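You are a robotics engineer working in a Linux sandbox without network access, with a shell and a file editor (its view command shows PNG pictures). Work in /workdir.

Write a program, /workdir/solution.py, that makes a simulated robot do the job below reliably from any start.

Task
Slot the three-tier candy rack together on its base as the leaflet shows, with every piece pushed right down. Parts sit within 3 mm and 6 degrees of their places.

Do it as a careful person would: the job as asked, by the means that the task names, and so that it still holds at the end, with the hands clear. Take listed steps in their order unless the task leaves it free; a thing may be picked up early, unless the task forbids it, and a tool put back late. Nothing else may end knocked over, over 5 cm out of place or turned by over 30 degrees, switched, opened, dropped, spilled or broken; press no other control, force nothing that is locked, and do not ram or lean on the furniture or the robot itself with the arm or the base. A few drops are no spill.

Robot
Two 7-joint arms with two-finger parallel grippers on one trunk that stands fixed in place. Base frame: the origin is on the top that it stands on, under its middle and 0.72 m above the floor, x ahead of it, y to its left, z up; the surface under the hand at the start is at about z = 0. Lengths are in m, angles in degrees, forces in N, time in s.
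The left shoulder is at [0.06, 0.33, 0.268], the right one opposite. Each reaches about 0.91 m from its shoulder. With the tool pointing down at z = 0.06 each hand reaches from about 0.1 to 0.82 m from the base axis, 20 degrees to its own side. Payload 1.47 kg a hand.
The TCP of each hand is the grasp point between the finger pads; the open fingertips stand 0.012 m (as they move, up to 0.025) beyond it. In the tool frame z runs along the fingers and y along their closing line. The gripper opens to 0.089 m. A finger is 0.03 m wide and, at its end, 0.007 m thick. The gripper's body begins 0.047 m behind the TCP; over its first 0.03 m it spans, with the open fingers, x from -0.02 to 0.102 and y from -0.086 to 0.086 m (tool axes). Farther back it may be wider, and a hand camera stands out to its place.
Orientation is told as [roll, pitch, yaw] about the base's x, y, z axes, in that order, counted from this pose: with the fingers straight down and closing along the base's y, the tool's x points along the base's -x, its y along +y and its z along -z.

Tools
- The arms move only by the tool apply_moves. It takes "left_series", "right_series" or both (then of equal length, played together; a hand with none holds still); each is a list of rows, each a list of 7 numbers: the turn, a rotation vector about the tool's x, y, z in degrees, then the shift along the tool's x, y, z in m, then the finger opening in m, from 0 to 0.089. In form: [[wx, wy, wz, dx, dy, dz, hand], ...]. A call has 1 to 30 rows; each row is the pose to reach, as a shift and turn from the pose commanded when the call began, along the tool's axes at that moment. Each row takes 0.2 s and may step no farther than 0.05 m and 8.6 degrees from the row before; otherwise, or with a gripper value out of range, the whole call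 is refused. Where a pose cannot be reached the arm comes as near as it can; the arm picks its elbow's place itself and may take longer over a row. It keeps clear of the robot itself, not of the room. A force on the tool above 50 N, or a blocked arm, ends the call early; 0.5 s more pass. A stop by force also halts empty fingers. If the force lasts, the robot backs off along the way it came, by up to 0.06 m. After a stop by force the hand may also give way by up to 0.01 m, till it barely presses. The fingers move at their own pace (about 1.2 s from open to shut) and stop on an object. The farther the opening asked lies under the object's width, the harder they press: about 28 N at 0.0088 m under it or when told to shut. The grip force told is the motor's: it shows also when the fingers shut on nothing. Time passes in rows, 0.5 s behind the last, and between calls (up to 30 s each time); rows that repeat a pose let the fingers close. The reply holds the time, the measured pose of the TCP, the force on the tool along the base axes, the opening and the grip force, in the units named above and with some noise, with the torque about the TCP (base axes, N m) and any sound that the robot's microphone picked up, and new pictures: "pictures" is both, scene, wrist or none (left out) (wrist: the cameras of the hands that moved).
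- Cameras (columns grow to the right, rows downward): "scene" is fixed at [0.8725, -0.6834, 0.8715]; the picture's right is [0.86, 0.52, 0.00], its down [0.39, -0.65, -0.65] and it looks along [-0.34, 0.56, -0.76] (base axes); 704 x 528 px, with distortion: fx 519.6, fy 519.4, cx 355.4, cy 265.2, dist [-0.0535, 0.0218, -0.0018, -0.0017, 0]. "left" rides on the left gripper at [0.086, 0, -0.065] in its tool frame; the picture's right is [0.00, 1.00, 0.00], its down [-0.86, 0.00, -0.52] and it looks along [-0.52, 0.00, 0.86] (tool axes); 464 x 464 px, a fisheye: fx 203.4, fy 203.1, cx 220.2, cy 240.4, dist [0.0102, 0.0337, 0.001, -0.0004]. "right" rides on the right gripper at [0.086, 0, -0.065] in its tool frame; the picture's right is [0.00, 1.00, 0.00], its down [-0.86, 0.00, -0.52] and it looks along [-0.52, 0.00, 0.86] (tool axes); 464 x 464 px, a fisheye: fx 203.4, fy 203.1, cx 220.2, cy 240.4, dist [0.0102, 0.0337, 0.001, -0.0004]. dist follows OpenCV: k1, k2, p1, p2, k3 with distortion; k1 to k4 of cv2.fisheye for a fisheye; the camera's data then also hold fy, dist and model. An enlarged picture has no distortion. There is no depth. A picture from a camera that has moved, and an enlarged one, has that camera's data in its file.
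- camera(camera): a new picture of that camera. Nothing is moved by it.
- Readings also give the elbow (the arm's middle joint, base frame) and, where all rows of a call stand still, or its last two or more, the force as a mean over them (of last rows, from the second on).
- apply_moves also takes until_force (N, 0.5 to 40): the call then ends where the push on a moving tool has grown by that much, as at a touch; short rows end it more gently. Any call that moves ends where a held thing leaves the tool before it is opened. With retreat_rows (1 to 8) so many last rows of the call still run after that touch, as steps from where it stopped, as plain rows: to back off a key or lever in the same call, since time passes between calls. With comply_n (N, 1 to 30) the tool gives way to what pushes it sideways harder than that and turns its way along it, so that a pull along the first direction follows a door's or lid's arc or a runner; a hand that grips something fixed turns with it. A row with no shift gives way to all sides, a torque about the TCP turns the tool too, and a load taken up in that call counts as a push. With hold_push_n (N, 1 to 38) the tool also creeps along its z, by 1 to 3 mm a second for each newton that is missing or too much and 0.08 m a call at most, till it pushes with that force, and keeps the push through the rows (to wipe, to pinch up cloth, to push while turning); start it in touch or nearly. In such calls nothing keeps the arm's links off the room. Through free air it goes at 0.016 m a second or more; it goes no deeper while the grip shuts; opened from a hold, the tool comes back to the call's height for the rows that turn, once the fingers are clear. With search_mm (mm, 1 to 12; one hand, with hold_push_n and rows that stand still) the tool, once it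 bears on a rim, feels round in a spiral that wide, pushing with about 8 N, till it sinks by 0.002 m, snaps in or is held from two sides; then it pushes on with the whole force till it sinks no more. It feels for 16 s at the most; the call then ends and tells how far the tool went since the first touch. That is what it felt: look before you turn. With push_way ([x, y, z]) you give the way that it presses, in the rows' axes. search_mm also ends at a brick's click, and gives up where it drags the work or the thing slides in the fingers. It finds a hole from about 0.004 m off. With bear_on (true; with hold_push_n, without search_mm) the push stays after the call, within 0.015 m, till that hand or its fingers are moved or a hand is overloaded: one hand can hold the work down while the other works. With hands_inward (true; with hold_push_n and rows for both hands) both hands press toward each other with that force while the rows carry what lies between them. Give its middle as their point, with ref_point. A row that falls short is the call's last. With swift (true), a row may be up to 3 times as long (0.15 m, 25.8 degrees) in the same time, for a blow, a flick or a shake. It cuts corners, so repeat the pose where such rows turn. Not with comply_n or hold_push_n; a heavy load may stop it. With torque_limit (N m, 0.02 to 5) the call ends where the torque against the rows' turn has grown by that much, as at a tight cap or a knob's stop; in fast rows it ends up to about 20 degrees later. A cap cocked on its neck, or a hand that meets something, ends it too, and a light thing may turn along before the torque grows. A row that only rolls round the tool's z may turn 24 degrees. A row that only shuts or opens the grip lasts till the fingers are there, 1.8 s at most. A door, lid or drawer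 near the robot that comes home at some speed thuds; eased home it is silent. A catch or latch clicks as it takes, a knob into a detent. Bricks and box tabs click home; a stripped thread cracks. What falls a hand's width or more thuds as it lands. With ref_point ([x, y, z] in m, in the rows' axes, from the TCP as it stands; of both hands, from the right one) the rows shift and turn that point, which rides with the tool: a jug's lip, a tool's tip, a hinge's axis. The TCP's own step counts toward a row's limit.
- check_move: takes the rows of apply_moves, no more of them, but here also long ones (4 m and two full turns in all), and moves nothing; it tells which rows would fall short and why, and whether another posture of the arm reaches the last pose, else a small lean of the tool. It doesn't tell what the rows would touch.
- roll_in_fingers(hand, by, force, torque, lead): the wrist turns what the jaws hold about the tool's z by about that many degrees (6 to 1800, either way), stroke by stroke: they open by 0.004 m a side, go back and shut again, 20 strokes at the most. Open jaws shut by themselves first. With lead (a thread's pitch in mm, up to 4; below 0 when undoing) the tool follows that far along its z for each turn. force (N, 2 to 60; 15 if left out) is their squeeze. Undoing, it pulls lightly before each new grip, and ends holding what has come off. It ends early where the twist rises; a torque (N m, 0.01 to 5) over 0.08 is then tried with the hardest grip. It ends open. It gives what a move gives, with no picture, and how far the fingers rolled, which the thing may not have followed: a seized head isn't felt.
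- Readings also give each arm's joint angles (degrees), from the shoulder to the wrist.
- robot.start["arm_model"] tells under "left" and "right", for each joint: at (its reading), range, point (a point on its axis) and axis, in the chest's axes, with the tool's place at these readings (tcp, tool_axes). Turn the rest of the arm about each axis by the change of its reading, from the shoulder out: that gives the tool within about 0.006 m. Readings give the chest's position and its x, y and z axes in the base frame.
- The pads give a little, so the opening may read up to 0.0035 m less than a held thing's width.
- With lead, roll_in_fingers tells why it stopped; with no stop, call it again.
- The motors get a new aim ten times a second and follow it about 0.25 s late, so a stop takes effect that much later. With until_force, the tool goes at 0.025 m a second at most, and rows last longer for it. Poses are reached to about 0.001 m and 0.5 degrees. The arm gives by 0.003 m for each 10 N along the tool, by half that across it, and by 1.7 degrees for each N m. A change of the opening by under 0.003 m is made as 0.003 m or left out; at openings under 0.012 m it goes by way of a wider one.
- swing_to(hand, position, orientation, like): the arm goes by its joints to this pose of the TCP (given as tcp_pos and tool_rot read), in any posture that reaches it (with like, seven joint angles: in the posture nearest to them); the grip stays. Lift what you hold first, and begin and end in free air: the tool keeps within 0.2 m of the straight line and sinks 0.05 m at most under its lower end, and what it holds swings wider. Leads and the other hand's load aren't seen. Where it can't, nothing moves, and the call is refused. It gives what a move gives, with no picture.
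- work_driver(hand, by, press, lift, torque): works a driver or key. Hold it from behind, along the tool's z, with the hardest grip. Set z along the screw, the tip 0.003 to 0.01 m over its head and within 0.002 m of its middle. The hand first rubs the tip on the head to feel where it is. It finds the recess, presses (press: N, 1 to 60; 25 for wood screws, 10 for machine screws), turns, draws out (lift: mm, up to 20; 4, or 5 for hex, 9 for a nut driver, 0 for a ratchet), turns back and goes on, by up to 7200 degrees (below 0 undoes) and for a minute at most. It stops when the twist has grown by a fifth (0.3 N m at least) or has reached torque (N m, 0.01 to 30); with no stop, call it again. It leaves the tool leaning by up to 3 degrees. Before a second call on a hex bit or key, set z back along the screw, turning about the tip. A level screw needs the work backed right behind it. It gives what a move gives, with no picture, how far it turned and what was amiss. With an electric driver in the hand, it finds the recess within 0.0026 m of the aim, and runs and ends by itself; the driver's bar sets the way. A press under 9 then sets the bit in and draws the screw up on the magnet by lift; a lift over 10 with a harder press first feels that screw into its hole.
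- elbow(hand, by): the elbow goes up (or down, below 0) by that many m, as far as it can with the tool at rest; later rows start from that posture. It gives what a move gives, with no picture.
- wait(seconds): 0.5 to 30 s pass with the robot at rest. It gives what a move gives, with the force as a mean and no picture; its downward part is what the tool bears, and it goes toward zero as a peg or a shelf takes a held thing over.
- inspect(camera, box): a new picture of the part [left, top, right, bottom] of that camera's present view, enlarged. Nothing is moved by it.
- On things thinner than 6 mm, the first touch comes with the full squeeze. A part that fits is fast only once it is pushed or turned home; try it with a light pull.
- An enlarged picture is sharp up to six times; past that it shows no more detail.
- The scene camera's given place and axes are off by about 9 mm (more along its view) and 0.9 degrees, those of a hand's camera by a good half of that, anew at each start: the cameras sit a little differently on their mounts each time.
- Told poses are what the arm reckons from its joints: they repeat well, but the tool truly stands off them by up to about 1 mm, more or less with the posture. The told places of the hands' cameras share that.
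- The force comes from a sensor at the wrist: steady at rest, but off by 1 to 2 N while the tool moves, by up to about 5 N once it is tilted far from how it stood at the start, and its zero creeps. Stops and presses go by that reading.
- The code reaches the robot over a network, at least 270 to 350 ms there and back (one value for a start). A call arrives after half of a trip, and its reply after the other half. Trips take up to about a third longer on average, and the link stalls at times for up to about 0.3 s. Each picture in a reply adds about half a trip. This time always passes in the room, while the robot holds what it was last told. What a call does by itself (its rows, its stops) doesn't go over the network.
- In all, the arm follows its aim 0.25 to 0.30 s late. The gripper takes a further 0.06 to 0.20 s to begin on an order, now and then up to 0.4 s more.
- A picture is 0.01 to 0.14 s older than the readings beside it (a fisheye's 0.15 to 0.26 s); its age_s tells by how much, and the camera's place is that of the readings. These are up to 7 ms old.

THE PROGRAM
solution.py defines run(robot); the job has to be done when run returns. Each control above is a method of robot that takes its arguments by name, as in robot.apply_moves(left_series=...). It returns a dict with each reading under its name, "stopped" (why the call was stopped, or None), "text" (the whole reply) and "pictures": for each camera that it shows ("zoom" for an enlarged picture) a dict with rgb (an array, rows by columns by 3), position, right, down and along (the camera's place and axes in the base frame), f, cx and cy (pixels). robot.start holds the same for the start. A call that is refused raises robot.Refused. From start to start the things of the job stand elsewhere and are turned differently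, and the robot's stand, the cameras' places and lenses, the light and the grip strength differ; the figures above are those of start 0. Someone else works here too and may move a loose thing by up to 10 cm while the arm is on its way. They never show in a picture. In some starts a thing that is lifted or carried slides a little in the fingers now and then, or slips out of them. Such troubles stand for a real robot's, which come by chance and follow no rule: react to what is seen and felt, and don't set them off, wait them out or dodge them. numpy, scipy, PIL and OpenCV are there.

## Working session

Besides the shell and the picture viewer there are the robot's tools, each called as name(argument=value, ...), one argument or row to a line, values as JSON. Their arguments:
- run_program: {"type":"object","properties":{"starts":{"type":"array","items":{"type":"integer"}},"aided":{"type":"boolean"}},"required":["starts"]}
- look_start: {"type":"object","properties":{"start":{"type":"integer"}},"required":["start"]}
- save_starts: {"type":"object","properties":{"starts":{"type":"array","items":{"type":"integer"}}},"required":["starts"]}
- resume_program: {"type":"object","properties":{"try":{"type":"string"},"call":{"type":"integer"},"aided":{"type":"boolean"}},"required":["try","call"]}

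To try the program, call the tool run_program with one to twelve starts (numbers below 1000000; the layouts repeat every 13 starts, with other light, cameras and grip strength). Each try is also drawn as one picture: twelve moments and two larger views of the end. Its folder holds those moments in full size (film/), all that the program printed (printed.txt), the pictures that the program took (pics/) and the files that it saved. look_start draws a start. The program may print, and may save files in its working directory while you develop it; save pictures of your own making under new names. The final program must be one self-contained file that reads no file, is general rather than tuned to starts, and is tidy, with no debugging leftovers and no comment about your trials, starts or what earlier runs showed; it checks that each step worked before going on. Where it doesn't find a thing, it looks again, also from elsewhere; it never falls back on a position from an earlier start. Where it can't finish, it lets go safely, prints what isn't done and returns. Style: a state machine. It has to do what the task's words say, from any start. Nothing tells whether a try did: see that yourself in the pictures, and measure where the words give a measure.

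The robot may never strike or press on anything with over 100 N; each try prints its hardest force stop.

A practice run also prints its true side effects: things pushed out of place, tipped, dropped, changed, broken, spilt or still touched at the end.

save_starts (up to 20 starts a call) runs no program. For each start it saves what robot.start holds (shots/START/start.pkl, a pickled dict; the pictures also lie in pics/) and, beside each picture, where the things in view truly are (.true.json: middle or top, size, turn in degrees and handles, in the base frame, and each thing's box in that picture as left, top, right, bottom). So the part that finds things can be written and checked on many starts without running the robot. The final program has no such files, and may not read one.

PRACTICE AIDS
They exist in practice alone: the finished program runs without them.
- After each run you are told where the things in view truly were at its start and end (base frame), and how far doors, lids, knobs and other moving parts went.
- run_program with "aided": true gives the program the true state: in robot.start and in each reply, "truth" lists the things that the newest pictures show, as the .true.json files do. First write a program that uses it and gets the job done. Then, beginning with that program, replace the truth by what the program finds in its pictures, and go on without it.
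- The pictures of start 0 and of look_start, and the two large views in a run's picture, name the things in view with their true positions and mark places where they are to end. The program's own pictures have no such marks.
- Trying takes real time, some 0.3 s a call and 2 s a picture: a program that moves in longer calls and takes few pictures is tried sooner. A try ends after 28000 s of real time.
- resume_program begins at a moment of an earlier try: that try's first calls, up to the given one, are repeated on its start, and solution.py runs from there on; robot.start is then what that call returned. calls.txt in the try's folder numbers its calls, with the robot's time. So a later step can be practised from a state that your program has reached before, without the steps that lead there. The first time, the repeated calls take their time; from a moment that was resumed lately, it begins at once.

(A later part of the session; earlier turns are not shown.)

```bash
cd /workdir/dev; cat p2_vision.py
```

```text
# ---------------------------------------------------------------- pictures and outline fitting

DARK_LEVEL = 0.03


class View:
    """One picture with its lens; `told` is the camera's pose as the robot reckons it."""

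    def __init__(self, picture):
        self.data = picture
        self.image = cv2.GaussianBlur((picture["rgb"].astype(np.float32) / 255) ** 2, (0, 0), 0.6)
        self.told = np.eye(4)
        axes = np.array([picture["right"], picture["down"], picture["along"]]).T
        self.told[:3, :3] = Rotation.from_matrix(axes).as_matrix()
        self.told[:3, 3] = picture["position"]
        self.pose = self.told
        self.hiders = []
        self.slopes = {}

    def project(self, points):
        """Pixels of points that are given in the camera's frame."""
        data = self.data
        x, y, z = np.moveaxis(points, -1, 0)
        if data.get("model") == "fisheye":
            k = data["dist"]
            radius = np.hypot(x, y) + 1e-12
            angle = np.minimum(np.arctan2(radius, z), 1.6)
            a2 = angle * angle
            scale = angle * (1 + a2 * (k[0] + a2 * (k[1] + a2 * (k[2] + a2 * k[3])))) / radius
            x, y = x * scale, y * scale
        else:
            z = np.maximum(z, 1e-4)
            x, y = np.clip(x / z, -3, 3), np.clip(y / z, -3, 3)
            if data.get("model") == "radial":
                k = data["dist"]
                r2 = x * x + y * y
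                gain = 1 + r2 * (k[0] + r2 * (k[1] + r2 * k[4]))
                x, y = (x * gain + 2 * k[2] * x * y + k[3] * (r2 + 2 * x * x),
                        y * gain + k[2] * (r2 + 2 * y * y) + 2 * k[3] * x * y)
        return np.stack([data["f"] * x + data["cx"], data.get("fy", data["f"]) * y + data["cy"]], -1)

    def inside(self, pixels, margin=4):
        height, width = self.image.shape[:2]
        x, y = np.moveaxis(pixels, -1, 0)
        good = (x > margin) & (y > margin) & (x < width - 1 - margin) & (y < height - 1 - margin)
        if self.data.get("model") == "fisheye":
            good &= np.hypot(x - self.data["cx"], y - self.data["cy"]) < 0.515 * width - margin
        return good

    def sample(self, pixels, image=None):
        image = self.image if image is None else image
        flat = np.asarray(pixels, np.float32).reshape(-1, 2)
        padded = np.resize(flat, (-(-len(flat) // 1024) * 1024, 2)).reshape(-1, 1024, 2)
        values = cv2.remap(image, padded, None, cv2.INTER_LINEAR, borderMode=cv2.BORDER_REPLICATE)
        return values.reshape(padded.size // 2, -1)[:len(flat)].reshape(*pixels.shape[:-1], -1)

    def slope_field(self, blur):
        """The colour gradient's structure tensor (xx, xy, yy), spread over `blur` pixels."""
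        if blur not in self.slopes:
            level = np.log(self.image + DARK_LEVEL) / 2
            gx = cv2.Sobel(level, cv2.CV_32F, 1, 0, scale=1 / 8)
            gy = cv2.Sobel(level, cv2.CV_32F, 0, 1, scale=1 / 8)
            tensor = np.dstack([(gx * gx).mean(2), (gx * gy).mean(2), (gy * gy).mean(2)])
            strength = tensor[..., :1] + tensor[..., 2:]
            self.slopes[blur] = cv2.GaussianBlur(tensor / (strength + 0.03 ** 2), (0, 0), blur)
        return self.slopes[blur]


def hidden(eye, points, hiders, slack=0.3 * MM):
    """Which points lie behind one of the hiders, a list of (pose, boxes), as seen from the eye."""
    blocked = np.zeros(len(points), bool)
    for pose, boxes in hiders:
        back = inverse(pose)
        origin = carry(back, eye)
        rays = carry(back, points) - origin
        rays[np.abs(rays) < 1e-9] = 1e-9
        a = (boxes[:, None, 0] + slack - origin) / rays
        b = (boxes[:, None, 1] - slack - origin) / rays
        enter, leave = np.minimum(a, b).max(2), np.maximum(a, b).min(2)
        blocked |= ((enter < leave) & (leave > 0) & (enter < 0.995)).any(0)
    return blocked


class Sighting:
    """The edge points of a shape that one view should show, and where the picture really has them.

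    `place(x)` gives the shape's pose in the camera's frame for the unknowns x.
    """

    def __init__(self, view, shape, place, others=()):
        self.view, self.shape, self.place = view, shape, place
        to_camera = inverse(view.pose)
        self.hiders = [(to_camera @ pose, boxes) for pose, boxes in list(others) + view.hiders]

    def choose(self, x):
        shape, view, pose = self.shape, self.view, self.place(x)
        points = carry(pose, shape.points)
        rays = points / np.linalg.norm(points, axis=1)[:, None]
        facing_a = -np.sum(rays * (shape.normal_a @ pose[:3, :3].T), 1)
        facing_b = -np.sum(rays * (shape.normal_b @ pose[:3, :3].T), 1)
        pixels = view.project(points)
        along = view.project(points + MM * shape.ways @ pose[:3, :3].T) - pixels
        scale = np.linalg.norm(along, axis=1)
        good = np.where(shape.rounded, facing_a * facing_b < 0, np.maximum(facing_a, facing_b) > 0.12)
        good &= view.inside(pixels) & (scale > 0.2) & (points[:, 2] > 0.005)
        index = np.flatnonzero(good)
        index = index[~hidden(np.zeros(3), points[index], self.hiders + [(pose, shape.boxes)])]
        self.index, self.points, self.pixels = index, shape.points[index], pixels[index]
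        self.along = along[index] / scale[index, None]
        self.across = self.along[:, ::-1] * [1, -1]
        dark = view.project(points[index] + MM * shape.dark[index] @ pose[:3, :3].T) - self.pixels
        self.darker = np.sign(np.round(np.sum(dark * self.across, 1), 6))
        self.share = np.clip(scale[index] * 1.5, 0.3, 1)

    def search(self, reach):
        """Find the edge nearest to each point, up to `reach` pixels across it."""
        count = len(self.points)
        self.weight, self.target = np.zeros(count), self.pixels
        if not count:
            return
        steps = np.arange(-reach - 1.5, reach + 1.51, 0.5)
        line = self.pixels[:, None] + steps[:, None] * self.across[:, None]
        profile = sum(self.view.sample(line + s * self.along[:, None]) for s in (-1, 0, 1)) / 3
        slope = profile[:, 2:] - profile[:, :-2]
        strength = np.where(self.darker[:, None] != 0, np.maximum(-self.darker[:, None] * slope.mean(2), 0),
                            np.sqrt((slope ** 2).mean(2)))
        before, middle, after = strength[:, :-2], strength[:, 1:-1], strength[:, 2:]
        offsets = steps[2:-2]
        contrast = middle / (profile[:, 2:-2].mean(2) + DARK_LEVEL) / 2
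        merit = np.where((middle >= before) & (middle > after), np.sqrt(contrast), 0) * np.exp(-(offsets / reach) ** 2)
        rows, best = np.arange(count), merit.argmax(1)
        a, b, c = before[rows, best], middle[rows, best], after[rows, best]
        offset = offsets[best] + 0.25 * np.clip((c - a) / np.maximum(2 * b - a - c, 1e-9), -1, 1)
        self.target = self.pixels + offset[:, None] * self.across
        self.weight = (merit[rows, best] > 0) * np.clip((contrast[rows, best] - 0.008) / 0.04, 0, 1) * self.share

    def misses(self, x):
        return np.sum((self.view.project(carry(self.place(x), self.points)) - self.target) * self.across, 1)

    def confirmed(self, x):
        return (self.weight > 0.15 * self.share) & (np.abs(self.misses(x)) < 0.8)

    def support(self, x):
        """The part of the expected outline that the picture confirms."""
        return float(self.confirmed(x) @ self.share / max(self.share.sum(), 1e-9))

    def scores(self, candidates, blur):
        """How well the picture's edges agree with the outline for each candidate of the unknowns."""
        if not len(self.points):
            return np.zeros(len(candidates))
        pick = slice(None, None, 1 + len(self.points) * len(candidates) // 500000)
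        poses = np.array([self.place(x) for x in candidates])
        pixels = self.view.project(self.points[pick] @ poses[:, :3, :3].transpose(0, 2, 1) + poses[:, None, :3, 3])
        xx, xy, yy = np.moveaxis(self.view.sample(pixels, self.view.slope_field(blur)), -1, 0)
        nx, ny = self.across[pick].T
        agree = (xx - yy) * (nx * nx - ny * ny) + 4 * xy * nx * ny
        return (agree * self.view.inside(pixels)) @ self.share[pick] * len(self.points) / len(nx)


def fit(sightings, x, spread, reaches=(4, 2.5, 1.5, 1.5), prior=None):
    """Adjust the unknowns until the outlines lie on the picture's edges; returns them and their errors.

    `spread` tells how far each unknown may plausibly be from `prior`; those with none stay as they are.
    """
    x, spread = np.array(x, float), np.array(spread, float)
    prior = x.copy() if prior is None else np.array(prior, float)
    free = np.flatnonzero(spread > 0)
    for reach in reaches:
        for sighting in sightings:
            sighting.choose(x)
            sighting.search(reach)
        trust = np.concatenate([s.weight for s in sightings])
        for _ in range(3):
            misses = np.concatenate([s.misses(x) for s in sightings])
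            slopes = np.array([np.concatenate([s.misses(x + 0.01 * np.eye(len(x))[i]) for s in sightings]) - misses
                               for i in free]).T / 0.01
            weight = trust / (1 + (misses / (0.25 * reach)) ** 2) ** 2 / 0.7 ** 2
            normal = slopes.T @ (slopes * weight[:, None]) + np.diag(spread[free] ** -2)
            x[free] -= np.linalg.solve(normal, slopes.T @ (weight * misses) + (x - prior)[free] / spread[free] ** 2)
    errors = np.zeros(len(x))
    errors[free] = np.sqrt(np.diag(np.linalg.inv(normal)))
    return x, errors


def grid(x, spans):
    """All combinations of steps round x; `spans` maps an unknown's index to (range, step)."""
    axes = [np.arange(-round(span / step), round(span / step) + 1) * step for span, step in spans.values()]
    candidates = np.tile(np.array(x, float), (int(np.prod([len(a) for a in axes])), 1))
    candidates[:, list(spans)] += np.stack(np.meshgrid(*axes, indexing="ij"), -1).reshape(len(candidates), -1)
    return candidates


def best_on_grid(sightings, x, spans, blur):
    candidates = grid(x, spans)
    total = np.zeros(len(candidates))
    for sighting in sightings:
        sighting.choose(x)
        total += sighting.scores(candidates, blur)
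    return candidates[total.argmax()]


def support(sightings, x):
    sizes = [s.share.sum() for s in sightings]
    return float(np.dot(sizes, [s.support(x) for s in sightings]) / max(sum(sizes), 1e-9))


def plan_view(view, centre, half, cell):
    """Edge fields of the picture as laid onto the level plane through `centre`: two for lines, two for slopes."""
    steps = np.arange(-half, half + 1) * cell
    plane = np.dstack([*np.meshgrid(steps, steps), np.zeros((len(steps), len(steps)))]) + centre
    points = carry(inverse(view.pose), plane)
    pixels = view.project(points)
    seen = cv2.erode((view.inside(pixels) & (points[..., 2] > 0)).astype(np.uint8), np.ones((3, 3)))
    level = np.log(view.sample(pixels) + DARK_LEVEL) / 2
    gx, gy = (cv2.Sobel(level, cv2.CV_32F, *order, scale=1 / 8) for order in ((1, 0), (0, 1)))
    xx, xy, yy = (gx * gx).mean(2), (gx * gy).mean(2), (gy * gy).mean(2)
    power = xx + yy + 0.015 ** 2
    root = np.sqrt(xx + yy + 0.06 ** 2)
    return [field * seen for field in ((xx - yy) / power, 2 * xy / power, gx.mean(2) / root, gy.mean(2) / root)]


def scan(view, shape, pose, reach, turns, count=4, cell=2 * MM):
    """The likeliest poses of a shape that has been shifted by up to `reach` and turned by one of `turns`."""
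    rotation, centre = pose[:3, :3], pose[:3, 3]
    upward = np.maximum(shape.normal_a @ rotation[2], shape.normal_b @ rotation[2]) > 0.95
    keep = upward & (np.abs(shape.ways @ rotation[2]) < 0.2)
    points, ways, dark = (v[keep] @ rotation.T for v in (shape.points, shape.ways, shape.dark))
    radius = int(np.hypot(points[:, 0], points[:, 1]).max() / cell) + 3
    half = int(reach / cell) + radius
    levels = np.round(points[:, 2] / (4 * MM))
    fields = {level: plan_view(view, centre + EZ * points[levels == level, 2].mean(), half, cell)
              for level in np.unique(levels)}
    peaks = []
    for turn in turns:
        spin = frame(yaw=turn)[:3, :3]
        column, row = np.round((points @ spin.T)[:, :2] / cell).astype(int).T + radius
        (wx, wy), (dx, dy) = (ways @ spin.T).T[:2], (dark @ spin.T).T[:2]
        plain = ~dark.any(1)
        weights = [plain * (wy * wy - wx * wx), plain * -2 * wx * wy, -2 * dx, -2 * dy]
        total = 0
        for level, level_fields in fields.items():
            for field, weight in zip(level_fields, weights):
                kernel = np.zeros((2 * radius + 1, 2 * radius + 1), np.float32)
                np.add.at(kernel, (row, column), weight * (levels == level))
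                if kernel.any():
                    total = total + cv2.filter2D(field, -1, kernel)[radius:-radius, radius:-radius]
        total = cv2.GaussianBlur(total, (0, 0), 0.8)
        rows, columns = np.nonzero(total == cv2.dilate(total, np.ones((11, 11))))
        for i in np.argsort(-total[rows, columns])[:count]:
            peaks.append((total[rows[i], columns[i]], turn, (np.array([columns[i], rows[i]]) - half + radius) * cell))
    best = []
    for _, turn, shift in sorted(peaks, key=lambda peak: -peak[0]):
        if all(np.linalg.norm(shift - other) > 0.02 or abs(wrap(turn - other_turn)) > 15 for other_turn, other in best):
            best.append((turn, shift))
    return [frame(centre + [*shift, 0], turn) @ frame(-centre) @ pose for turn, shift in best[:count]]


class Match:
    """A shape fitted to some views, starting from a pose.

    `spread` is in mm and degrees along the shape's own axes; `spans` asks for a grid search beforehand.
    """

    def __init__(self, views, shape, pose, spread, others=(), spans=None, reaches=(4, 2.5, 1.5, 1.5)):
        self.sightings = [Sighting(view, shape, lambda x, view=view: inverse(view.pose) @ pose @ nudge(x), others)
                          for view in views]
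        start = best_on_grid(self.sightings, np.zeros(6), spans, 1.0) if spans else np.zeros(6)
        self.change, self.errors = fit(self.sightings, start, spread, reaches)
        self.shape, self.pose = shape, pose @ nudge(self.change)
        self.seen = max(len(s.points) for s in self.sightings) / len(shape.points)
        self.support = support(self.sightings, self.change)
        confirmed = np.concatenate([s.confirmed(self.change)[s.darker != 0] for s in self.sightings])
        self.slots = confirmed.mean() if len(confirmed) else 0.0


def hand_eye(views, guess):
    """The camera's mount and the base's pose that explain several views of the base, and how well they do."""
    close = views[1:-1]
    seen = [Match([view], BASE, guess, (10, 10, 15, 0.5, 0.5, 2), spans={0: (21, 3), 1: (21, 3), 2: (20, 5)}).pose
            for view in close]
    slopes = np.vstack([np.hstack([-view.pose[:3, :3], guess[:3, :3]]) for view in close])
    offsets = np.concatenate([pose[:3, 3] - guess[:3, 3] for pose in seen]) / MM
    shifts = np.linalg.solve(slopes.T @ slopes + np.diag([0.1] * 3 + [0.001] * 3), slopes.T @ offsets)
    turn = np.mean([wrap(heading(pose) - heading(guess)) for pose in seen])
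    sightings = [Sighting(view, BASE, lambda x, view=view: inverse(view.pose @ nudge(x[:6])) @ guess @ nudge(x[6:]))
                 for view in views]
    x, _ = fit(sightings, np.r_[shifts[:3], 0, 0, 0, shifts[3:], 0, 0, turn],
               (6, 6, 6, 0.7, 0.7, 0.7, 15, 15, 20, 0.1, 0.1, 3), (6, 4, 2.5, 1.5, 1.5), np.zeros(12))
    return support(sightings, x), CAMERA_MOUNT @ nudge(x[:6]), guess @ nudge(x[6:])
```

```bash
cd /workdir/dev; cat p3_arm.py
```

```text
# ---------------------------------------------------------------- cameras and arms

class Trouble(Exception):
    """Something that the present step cannot put right."""


def enlarge(robot, camera, view, points):
    """A new, enlarged picture round some points, from the camera that took `view` and has not moved since."""
    pixels = view.project(carry(inverse(view.pose), points))
    size = np.array(view.image.shape[1::-1])
    half = size / 2 * np.clip(((np.ptp(pixels, axis=0) + 12) / size).max(), 1 / 6, 1)
    middle = np.clip((pixels.min(0) + pixels.max(0)) / 2, half, size - half)
    reply = robot.inspect(camera=camera, box=[int(v) for v in (*middle - half, *middle + half)])
    close = View(reply["pictures"]["zoom"])
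    turn = inverse(view.told) @ close.told
    turn[:3, 3] = 0
    close.pose, close.hiders = view.pose @ turn, list(view.hiders)
    return close


class Kinematics:
    """One arm's chain, to choose postures with the elbow up and the joints well inside their ranges."""

    FREE_JOINTS = [0, 1, 3, 4, 5, 6]

    def __init__(self, start, hand, origin):
        model = start["arm_model"][hand]
        chest = np.eye(4)
        chest[:3, :3], chest[:3, 3] = np.transpose(start["chest axes"]), start["chest position"]
        chest = inverse(origin) @ chest
        self.ahead = heading(chest)
        self.zero = np.array(model["at"], float)
        self.points = carry(chest, model["point"])
        self.axes = np.array([unit(chest[:3, :3] @ axis) for axis in model["axis"]])
        self.tip = frame(carry(chest, model["tcp"]))
        self.tip[:3, :3] = Rotation.from_matrix(chest[:3, :3] @ np.transpose(model["tool_axes"])).as_matrix()
        self.shoulder = self.points[0]
        self.sense = np.sign(self.axes[0, 2])

    def forward(self, joints):
        pose, points, axes = np.eye(4), [], []
        for point, axis, angle in zip(self.points, self.axes, joints - self.zero):
            points.append(carry(pose, point))
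            axes.append(pose[:3, :3] @ axis)
            turn = nudge([0, 0, 0, *axis * angle])
            turn[:3, 3] = point - turn[:3, :3] @ point
            pose = pose @ turn
        return pose @ self.tip, np.array(points), np.array(axes)

    def bearing(self, position):
        return np.degrees(np.arctan2(*(position - self.shoulder)[1::-1]))

    def solve(self, target, near=None):
        """Joint angles for a tool pose, continuing from `near` if given; None if it is out of reach."""
        bearing = self.bearing(target[:3, 3])
        first, last = self.sense * wrap(bearing - self.ahead), self.sense * wrap(bearing - heading(target))
        joints = np.array([first, 10, 0, 110, 0, 60, last] if near is None else near, float)
        for _ in range(40):
            pose, points, axes = self.forward(joints)
            turn = Rotation.from_matrix(target[:3, :3] @ pose[:3, :3].T).as_rotvec()
            miss = np.r_[target[:3, 3] - pose[:3, 3], 0.3 * turn]
            if np.linalg.norm(miss) < 1e-4:
                return joints if near is not None else wrap(joints)
            slopes = np.vstack([np.cross(axes, pose[:3, 3] - points).T, 0.3 * axes.T])[:, self.FREE_JOINTS]
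            step = np.linalg.solve(slopes.T @ slopes + 1e-5 * np.eye(6), slopes.T @ miss)
            joints[self.FREE_JOINTS] += np.degrees(step * min(1, 0.4 / np.abs(step).max()))
        return None

    def strain(self, poses):
        """How awkward a run of tool poses is; infinite where the arm cannot follow it."""
        joints, worst = None, 0.0
        for pose in poses:
            joints = self.solve(pose, joints)
            if joints is None or not 30 < joints[3] < 177 or abs(joints[6]) > 165 or abs(joints[4]) > 150:
                return np.inf
            excess = np.array([abs(joints[6]) - 135, joints[3] - 170, 55 - joints[3]])
            worst = max(worst, np.sum(np.maximum(excess / 10, 0) ** 2))
        return worst


def between(a, b, part):
    """The pose that lies this part of the way from a to b, with the origin on the straight line."""
    return a @ nudge(part * as_nudge(inverse(a) @ b))


class Arm:
    """One arm: its readings, the pose last commanded (`aim`) and its camera's mount.

    Poses are given in the jig's frame; `origin` is where this arm reckons that frame to be.
    """

    def __init__(self, robot, hand):
        self.robot, self.hand = robot, hand
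        self.origin, self.mount = np.eye(4), CAMERA_MOUNT
        self.chain = Kinematics(robot.start, hand, self.origin)
        self.read(robot.start)
        self.aim, self.opening = self.pose, min(self.gap, 0.089)
        self.calibrated = self.parked = False

    def rebase(self, jig):
        """Go on in the frame that has this pose in the present one."""
        self.origin = self.origin @ jig
        self.aim, self.pose = inverse(jig) @ self.aim, inverse(jig) @ self.pose
        self.chain = Kinematics(self.robot.start, self.hand, self.origin)

    def read(self, reply):
        roll, pitch, yaw = reply[self.hand + "_tool_rot"]
        self.pose = inverse(self.origin) @ frame(reply[self.hand + "_tcp_pos"], yaw, pitch, roll) @ POINTING_DOWN
        self.force = reply[self.hand + "_force"] @ self.origin[:3, :3]
        self.gap, self.squeeze = reply[self.hand + "_finger_gap"], reply[self.hand + "_gripper_force"]
        self.stopped = reply.get("stopped")
        self.reply = reply

    def move(self, *legs, opening=None, look=False, **guards):
        """Go through legs of (pose, metres a row). With `look`, come to rest and return the camera's view."""
        self.parked = False
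        self.opening = self.opening if opening is None else opening
        poses = [self.aim]
        for pose, step in legs:
            start, change = poses[-1], as_nudge(inverse(poses[-1]) @ pose)
            count = int(np.ceil(max(np.linalg.norm(change[:3]) * MM / step, np.linalg.norm(change[3:]) / 8, 0.01)))
            poses += [between(start, pose, (k + 1) / count) for k in range(count)]
        poses = poses[1:] + poses[-1:] * (2 * look if legs else 1)
        while poses:
            part, poses = poses[:30], poses[30:]
            changes = [as_nudge(inverse(self.aim) @ pose) for pose in part]
            rows = [[*map(float, c[3:]), *map(float, c[:3] * MM), float(self.opening)] for c in changes]
            self.read(self.robot.apply_moves(**{self.hand + "_series": rows}, **guards,
                                             pictures="wrist" if look and not poses else "none"))
            miss = as_nudge(inverse(part[-1]) @ self.pose)
            astray = np.linalg.norm(miss[:3]) > 8 or np.linalg.norm(miss[3:]) > 4
            self.aim = self.pose if self.stopped or astray or "comply_n" in guards else part[-1]
            if self.stopped:
                return self.move(look=True) if look else None
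            if astray and not guards:
                raise Trouble(f"the {self.hand} arm cannot follow its path")
        return self.view(self.reply["pictures"][self.hand]) if look else None

    def swing(self, pose):
        """Go to a pose by the joints, into a posture with the elbow up."""
        joints = self.chain.solve(pose)
        if joints is None:
            raise Trouble(f"a pose is out of the {self.hand} arm's reach")
        told = self.origin @ pose @ POINTING_DOWN
        angles = Rotation.from_matrix(told[:3, :3]).as_euler("xyz", degrees=True)
        self.parked = False
        self.read(self.robot.swing_to(hand=self.hand, position=told[:3, 3].tolist(),
                                      orientation=angles.tolist(), like=joints.tolist()))
        self.aim = self.pose if self.stopped else pose
        if self.stopped:
            raise Trouble(f"the {self.hand} arm met something on its way")

    def rise(self, height):
        if self.aim[2, 3] < height - 0.005:
            self.move((self.within_reach(at_height(self.aim, height)), 0.045))

    def within_reach(self, pose):
        """The pose, drawn towards the shoulder as far as the arm needs."""
        inward = unit((self.chain.shoulder - pose[:3, 3]) * [1, 1, 0])
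        for distance in np.arange(0, 0.2, 0.01):
            candidate = moved(pose, *inward * distance)
            joints = self.chain.solve(candidate)
            if joints is not None and joints[3] > 38:
                return candidate
        return pose

    def view(self, picture):
        """The hand camera's picture, placed by the tool's pose and the calibrated mount."""
        view = View(picture)
        view.tool = inverse(self.origin) @ view.told @ inverse(CAMERA_MOUNT)
        view.tool[:3, 3] = self.pose[:3, 3]
        view.pose = view.tool @ self.mount
        view.hiders = [(view.tool, gripper_boxes(self.gap))]
        return view

    def bulk(self):
        """The hand as something that hides things from other cameras."""
        return self.pose, np.concatenate([gripper_boxes(self.gap), WRIST_BOXES])
```

```bash
cd /workdir/dev; cat p4_job.py
```

```text
# ---------------------------------------------------------------- the kit on its jig

def spot(x, y, z, yaw=0.0):
    """A pose in the jig's frame from millimetres."""
    return frame(np.array([x, y, z]) * MM, yaw)


class Kind:
    """How one kind of piece is stored, gripped and entered. Lengths are in mm."""

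    def __init__(self, stock, width, opening, grip_height, entry, tilts=(0,), reversible=True):
        self.stock = stock
        self.width, self.opening = width * MM, opening * MM
        self.entry, self.reversible = entry * MM, reversible
        self.grips = [(tool(np.array([-1.2 * tilt * way, 0, grip_height + 0.2 * tilt]) * MM, yaw, tilt), tilt / 10)
                      for yaw, way in ((180, 1), (0, -1)) for tilt in tilts]


class Piece:
    """A piece of the rack: where it belongs and where it was last seen, both in the jig's frame."""

    def __init__(self, name, kind, shape, goal, passes=None):
        self.name, self.kind, self.shape, self.goal, self.passes = name, kind, shape, goal, passes
        self.pose = None
        self.done = False
        self.tries = 0


def kit():
    """The pieces in the leaflet's order, and the places where the jig keeps them."""
    sides = Kind([spot(x, -300, -1, -90) for x in (-130, -78)], 9, 25, 85, FOOT_DEPTH, reversible=False)
    shelves = Kind([spot(x, 300, 4, 90) for x in (-49, 36, 121)], 55, 70, 5, TAB_HEIGHT, tilts=(0, 10, 20))
    lips = Kind([spot(x, -300, -15, 90) for x in (130, 78, 26)], 6, 22, 85, NOTCH_DEPTH)
    header = Kind([spot(-26, -300, -15, 90)], 6, 22, 108, NOTCH_DEPTH)
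    dividers = Kind([spot(-130, 208 + 46 * k, -5) for k in range(5)], 6, 22, 30, DIVIDER_TAB)
    tops = [z + SHELF_THICKNESS for z in TIER_Z]
    pieces = [Piece(name, sides, SIDE, spot(0, y, 0)) for name, y in (("left side", SIDE_Y), ("right side", -SIDE_Y))]
    pieces += [Piece(f"shelf {k + 1}", shelves, shape, spot(TIER_X[k], 0, tops[k], 90))
               for k, shape in enumerate((SHELF, SHELF, TOP_SHELF))]
    pieces += [Piece(f"lip {k + 1}", lips, LIP, spot(NOTCH_X[k], 0, NOTCH_Z[k] - NOTCH_DEPTH, 90), (tops[k], 1))
               for k in range(3)]
    pieces += [Piece("header", header, HEADER, spot(NOTCH_X[3], 0, NOTCH_Z[3] - NOTCH_DEPTH, 90), (tops[2], -1))]
    lanes = [(0, -LANE_Y), (0, LANE_Y), (1, -LANE_Y), (1, LANE_Y), (2, 0)]
    pieces += [Piece(f"divider {k + 1}", dividers, DIVIDER, spot(TIER_X[tier], y, tops[tier]))
               for k, (tier, y) in enumerate(lanes)]
    for kind in (sides, shelves, lips, header, dividers):
        for piece, pose in zip([p for p in pieces if p.kind is kind], kind.stock):
            piece.pose = pose
    return pieces


# ---------------------------------------------------------------- the job

HALF_TURN = frame(yaw=180)
TRAVEL_HEIGHT = 0.25
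PARK_HEIGHT = 0.33
LOOK_RISE = 0.07
STANDING = (3, 3, 1, 0.5, 0.5, 2)


def top_of(shape, pose):
    return carry(pose, shape.points)[:, 2].max()


def bottom_of(shape, pose):
    return carry(pose, shape.boxes.reshape(-1, 3))[:, 2].min() - 3 * MM


class Job:
    """The state machine: each state does one step, checks it and returns the state to go on with."""

    def __init__(self, robot):
        self.robot = robot
        self.arms = [Arm(robot, hand) for hand in ("right", "left")]
        self.scene = View(robot.start["pictures"]["scene"])
        self.pieces = kit()
        self.piece = self.arm = self.grip = None
        self.slip, self.drift = np.zeros(6), np.eye(4)

    def run(self):
        state = self.survey
        while state is not None:
            try:
                state = state()
            except (Trouble, self.robot.Refused) as trouble:
                print(f"Stopped: {trouble}")
                state = self.give_up if state not in (self.give_up, self.finish) else None
        missing = [piece.name for piece in self.pieces if not piece.done]
        print("Not done: " + ", ".join(missing) if missing else "The rack is assembled.")

    # ------------------------------------------------------------ helpers

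    @property
    def hold(self):
        """The held piece's pose in the tool's frame."""
        return nudge(self.slip) @ inverse(self.grip)

    def park(self, arm):
        if not arm.parked:
            bearing = arm.chain.ahead + (35 if arm.hand == "left" else -35)
            arm.rise(PARK_HEIGHT)
            place = carry(frame(arm.chain.shoulder * [1, 1, 0], bearing), (0.38, 0, PARK_HEIGHT))
            arm.swing(tool(place, bearing + 180))
            arm.parked = True

    def take_over(self, arm):
        """Make this the working arm, with the other one out of its way."""
        for other in self.arms:
            if other is not arm:
                self.park(other)
        self.arm = arm

    def overlook(self, points):
        """An enlarged picture of these points from the scene camera."""
        view = enlarge(self.robot, "scene", self.scene, points)
        view.hiders = [arm.bulk() for arm in self.arms]
        return view

    def others(self, piece):
        """The pieces that can hide this one."""
        return [(np.eye(4), BASE.boxes)] + [(p.pose, p.shape.boxes) for p in self.pieces if p is not piece]

    def match(self, views, pose, spread=STANDING, **options):
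        return Match(views, self.piece.shape, pose, spread, self.others(self.piece), **options)

    def carry_height(self, piece):
        """The tool's height at which the held piece clears everything between it and its place."""
        start, end = piece.pose[:2, 3], piece.goal[:2, 3]
        way = start + np.linspace(0, 1, 20)[:, None] * (end - start)
        near = [p for p in self.pieces if p is not piece and np.linalg.norm(way - p.pose[:2, 3], axis=1).min() < 0.25]
        top = max([0.03] + [top_of(p.shape, p.pose) for p in near])
        return top + 0.025 + (piece.goal @ inverse(self.hold))[2, 3] - bottom_of(piece.shape, piece.goal)

    def plan(self, piece):
        """Choose the arm, the grip and the way round that strain the joints least."""
        options = []
        goals = (piece.goal, piece.goal @ HALF_TURN)[:1 + piece.kind.reversible]
        for arm, goal, (grip, cost) in itertools.product(self.arms, goals, piece.kind.grips):
            turn = abs(wrap(heading(goal) - heading(piece.pose)))
            if (goal @ grip)[0, 0] < -0.5:
                cost += 1 if piece.shape is SIDE else np.inf
            start, end = piece.pose @ grip, goal @ grip
            high = moved(end, z=0.1)
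            cost += arm.chain.strain([moved(start, z=LOOK_RISE), start, between(start, high, 0.5), high, end])
            cost += 14 * np.linalg.norm((start[:3, 3] - arm.chain.shoulder)[:2]) + turn / 90 + 0.5 * (arm is not self.arm)
            options.append((cost + 0.1 * (grip is not self.grip), arm, grip, goal))
        cost, arm, self.grip, piece.goal = min(options, key=lambda option: option[0])
        if cost == np.inf:
            raise Trouble(f"the {piece.name} is out of reach")
        return arm

    def holding(self):
        return abs(self.arm.gap - self.piece.kind.width) < 0.0035 and self.arm.squeeze > 8

    def measure(self, wrist):
        """Measure how the piece sits in the fingers (`slip`) and how the arm is off against the rack (`drift`)."""
        piece, grip, mount = self.piece, inverse(self.grip), self.arm.mount
        pose = wrist.tool @ self.hold
        scene = self.overlook(carry(pose, piece.shape.points))
        others = self.others(piece)
        rack = [Sighting(wrist, shape, lambda x, place=place: inverse(wrist.tool @ nudge(x[6:]) @ mount) @ place,
                         others + [(pose, piece.shape.boxes)])
                for shape, place in [(BASE, np.eye(4))] + [(p.shape, p.pose) for p in self.pieces if p.done]]
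        held = [Sighting(wrist, piece.shape, lambda x: inverse(mount) @ nudge(x[:6]) @ grip, others),
                Sighting(scene, piece.shape,
                         lambda x: inverse(scene.pose) @ wrist.tool @ nudge(x[6:]) @ nudge(x[:6]) @ grip, others)]
        arm_spread, slip_spread = (1, 1, 1, 0.2, 0.2, 0.2), (5, 1, 5, 0.5, 5, 0.5)
        x, _ = fit(rack, np.r_[self.slip, np.zeros(6)], (0,) * 6 + arm_spread)
        x = best_on_grid(held, x, {0: (9, 1.5), 2: (9, 1.5), 4: (8, 1)}, 2.0)
        x = best_on_grid(held, x, {1: (2, 0.4), 5: (1, 0.33)}, 1.0)
        x = best_on_grid(held, x, {0: (2, 0.5), 2: (2, 0.5), 4: (1, 0.33)}, 1.0)
        x, errors = fit(rack + held, x, slip_spread + arm_spread, (3, 2, 1.5, 1.5), np.zeros(12))
        self.slip, self.drift = x[:6], wrist.tool @ nudge(x[6:]) @ inverse(wrist.tool)
        self.last = (rack, held, x, errors)
        return support(held, x)

    def tool_for(self, x=0.0, z=0.0):
        """The tool's pose that holds the piece this far from its place."""
        return inverse(self.drift) @ moved(self.piece.goal, x=x, z=z) @ inverse(self.hold)

    def lift_above_seat(self):
        return (self.drift @ self.arm.pose @ self.hold)[2, 3] - self.piece.goal[2, 3]

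    def retry(self, state, reason):
        self.piece.tries += 1
        print(f"{self.piece.name}: {reason}")
        if self.piece.tries > 4:
            raise Trouble(f"the {self.piece.name} would not go into place")
        return state

    # ------------------------------------------------------------ states

    def survey(self):
        """Find the base, first in the pictures at hand and then from above the table."""
        pictures = self.robot.start["pictures"]
        views = [arm.view(pictures[arm.hand]) for arm in self.arms] + [self.scene]
        lookouts = [(arm, x) for x in (0.35, 0.5) for arm in self.arms]
        while views or lookouts:
            if views:
                view = views.pop(0)
            else:
                arm, x = lookouts.pop(0)
                self.take_over(arm)
                arm.rise(PARK_HEIGHT)
                arm.swing(tool((x, arm.chain.shoulder[1] / 3, PARK_HEIGHT), 180))
                view = arm.move(look=True)
            guesses = scan(view, BASE, frame((0.5, 0, 0.03)), 0.4, range(0, 360, 4), cell=3 * MM)
            best = max((Match([view], BASE, pose, (10, 10, 15, 1, 1, 3)) for pose in guesses),
                       key=lambda found: found.support + found.slots)
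            if best.support > 0.87 and best.slots > 0.87 and best.seen > 0.8:
                for arm in self.arms:
                    arm.rebase(frame(best.pose[:3, 3], heading(best.pose)))
                return self.calibrate
        raise Trouble("the base is not to be seen")

    def calibrate(self):
        """Look at the bare base from five poses to learn one hand camera's mount and the base's exact pose."""
        arm = next(arm for arm in self.arms if not arm.calibrated)
        self.take_over(arm)
        centre = frame(yaw=arm.chain.bearing(np.zeros(3)))
        poses = [arm.within_reach(centre @ tool(position, 180 + turn, tilt)) for position, turn, tilt in (
            ((-0.04, -0.15, 0.24), -45, 0), ((0, 0, 0.14), -90, 0), ((-0.09, 0, 0.14), 0, 20),
            ((0, 0, 0.14), 90, 0), ((-0.04, 0.15, 0.24), 45, 0))]
        arm.rise(PARK_HEIGHT)
        arm.swing(moved(poses[0], z=0.03))
        views = [arm.move((pose, 0.04), opening=0.025, look=True) for pose in poses]
        guesses = scan(views[1], BASE, np.eye(4), 0.05, [*range(-4, 5, 2), *range(176, 185, 2)], count=2)
        quality, mount, jig = max((hand_eye(views, guess) for guess in guesses), key=lambda result: result[0])
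        if quality < 0.85:
            raise Trouble("the base cannot be measured")
        arm.mount, arm.calibrated = mount, True
        for other in self.arms:
            if other is arm or not other.calibrated:
                other.rebase(jig)
        return self.register if all(arm.calibrated for arm in self.arms) else self.calibrate

    def register(self):
        """Find the base in the scene camera's enlarged picture, which places that camera in the jig's frame."""
        for arm in self.arms:
            self.park(arm)
        self.scene.pose = inverse(self.arms[0].origin) @ self.scene.told
        view = self.overlook(BASE.points * 1.2)
        found = max((Match([view], BASE, guess, (10, 10, 20, 1.5, 1.5, 2), self.others(None)[1:], reaches=(12, 8, 4, 2, 1.5))
                     for guess in scan(view, BASE, np.eye(4), 0.08, range(-3, 4), count=3)),
                    key=lambda found: found.support + found.slots)
        if found.support < 0.5:
            raise Trouble("the scene camera does not show the base")
        self.scene.pose = inverse(found.pose) @ self.scene.pose
        return self.choose

    def choose(self):
        self.piece = next((piece for piece in self.pieces if not piece.done), None)
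        return self.find if self.piece else self.finish

    def find(self):
        """Look down on where the piece should be and pick it out among those of its kind."""
        piece = self.piece
        self.take_over(self.plan(piece))
        arm = self.arm
        arm.rise(TRAVEL_HEIGHT)
        arm.swing(arm.within_reach(at_height(piece.pose @ self.grip, TRAVEL_HEIGHT)))
        overview = arm.move(opening=piece.kind.opening, look=True)
        for twin in [p for p in self.pieces if p.kind is piece.kind and not p.done]:
            piece.pose, twin.pose = twin.pose, piece.pose
            found = self.match([overview], piece.pose)
            if self.convincing(found):
                piece.pose = found.pose
                return self.approach
            piece.pose, twin.pose = twin.pose, piece.pose
        return self.retry(self.find, "not seen")

    def convincing(self, found):
        if found.shape in (SHELF, TOP_SHELF):
            rival = Match([s.view for s in found.sightings], TOP_SHELF if found.shape is SHELF else SHELF, found.pose,
                          STANDING, self.others(self.piece))
            return found.support > 0.7 and found.slots > max(0.6, rival.slots)
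        return found.support > 0.4

    def approach(self):
        """Come close above the piece and measure it again."""
        piece, arm = self.piece, self.arm
        if self.plan(piece) is not arm:
            return self.find
        above = moved(piece.pose @ self.grip, z=LOOK_RISE)
        if abs(wrap(heading(above) - heading(arm.aim))) > 60:
            return self.find
        view = arm.move((arm.within_reach(at_height(above, arm.aim[2, 3])), 0.04), (above, 0.04), look=True)
        found = self.match([view], piece.pose, (3, 3, 0.5, 0.2, 0.2, 2))
        if not self.convincing(found):
            return self.retry(self.find, "not where it was")
        piece.pose = frame(found.pose[:3, 3], heading(found.pose))
        return self.grasp

    def grasp(self):
        """Lower the open fingers round the piece, shut them and check that they hold it."""
        piece, arm = self.piece, self.arm
        target = piece.pose @ self.grip
        above = moved(target, z=LOOK_RISE)
        arm.move((moved(target, z=0.05), 0.01), (target, 0.005), until_force=7)
        if arm.stopped:
            arm.move((at_height(arm.aim, above[2, 3]), 0.02))
            return self.retry(self.find, "the fingers met something")
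        arm.move(opening=max(0.0, piece.kind.width - 0.015))
        if not self.holding():
            arm.move(opening=piece.kind.opening)
            arm.move((above, 0.02))
            return self.retry(self.find, "the fingers missed it")
        self.slip, self.drift = np.zeros(6), np.eye(4)
        return self.transport

    def transport(self):
        """Lift the piece out and carry it over its place."""
        piece, arm = self.piece, self.arm
        height = self.carry_height(piece)
        up = arm.within_reach(at_height(arm.aim, height))
        view = arm.move((moved(arm.aim, z=0.04), 0.013), (up, 0.03), (up, 0.03),
                        (arm.within_reach(at_height(self.tool_for(), height)), 0.035), look=True)
        if not self.holding():
            raise Trouble(f"the {piece.name} slipped out of the fingers")
        self.measure(view)
        return self.align

    def align(self):
        """Hold the piece just above its slots and measure it there until it is in line."""
        piece, arm = self.piece, self.arm
        aside, lift = 0.0, piece.kind.entry
        if piece.passes:
            aside, lift = 2 * MM * piece.passes[1], piece.passes[0] * MM - piece.goal[2, 3]
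        for _ in range(4):
            hover = self.tool_for(aside, lift + 0.01)
            level = arm.within_reach(at_height(hover, max(hover[2, 3], arm.aim[2, 3])))
            clear = at_height(hover, min(level[2, 3], hover[2, 3] + 0.06))
            view = arm.move((level, 0.01), (clear, 0.025), (between(clear, hover, 0.7), 0.02), (hover, 0.01), look=True)
            if not self.holding():
                raise Trouble(f"the {piece.name} slipped out of the fingers")
            self.measure(view)
            error = as_nudge(inverse(hover) @ self.tool_for(aside, lift + 0.01))
            if np.abs(error).max() < 1.5:
                break
        return self.insert

    def insert(self):
        """Lower the piece into its slots, giving way sideways, until it stands on its seat."""
        piece, arm = self.piece, self.arm
        aside, lift = 0.0, piece.kind.entry
        if piece.passes:
            aside, lift = 2 * MM * piece.passes[1], piece.passes[0] * MM - piece.goal[2, 3] - 0.004
            arm.move((self.tool_for(aside, lift + 0.012), 0.004), (self.tool_for(aside, lift), 0.004), until_force=6)
            aside = -1.0 * MM * piece.passes[1]
        else:
            lift += 0.006
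        if not arm.stopped:
            arm.move((self.tool_for(aside, lift), 0.004))
            arm.move((self.tool_for(aside, -0.005), 0.0022), until_force=10, comply_n=1.5)
        lift = self.lift_above_seat()
        if lift > 0.0025:
            arm.move((moved(arm.aim, z=0.01), 0.005))
            return self.retry(self.align, f"it stops {lift / MM:.0f} mm above its seat")
        return self.release

    def release(self):
        """Let go, draw back and check in the picture that the piece sits in its place."""
        piece, arm = self.piece, self.arm
        arm.move(opening=piece.kind.width + 0.012)
        arm.aim = arm.pose
        view = arm.move((moved(arm.aim, z=0.03), 0.015), (moved(arm.aim, z=LOOK_RISE), 0.03), look=True)
        found = self.match([view, self.overlook(carry(piece.goal, piece.shape.points))], piece.goal, (3, 3, 3, 1, 1, 1))
        piece.pose, piece.done = piece.goal, True
        return self.choose

    def give_up(self):
        return self.finish

    def finish(self):
        for arm in self.arms:
            self.park(arm)
        self.overlook(np.vstack([carry(p.goal, p.shape.points) for p in self.pieces]))


def run(robot):
    Job(robot).run()
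```

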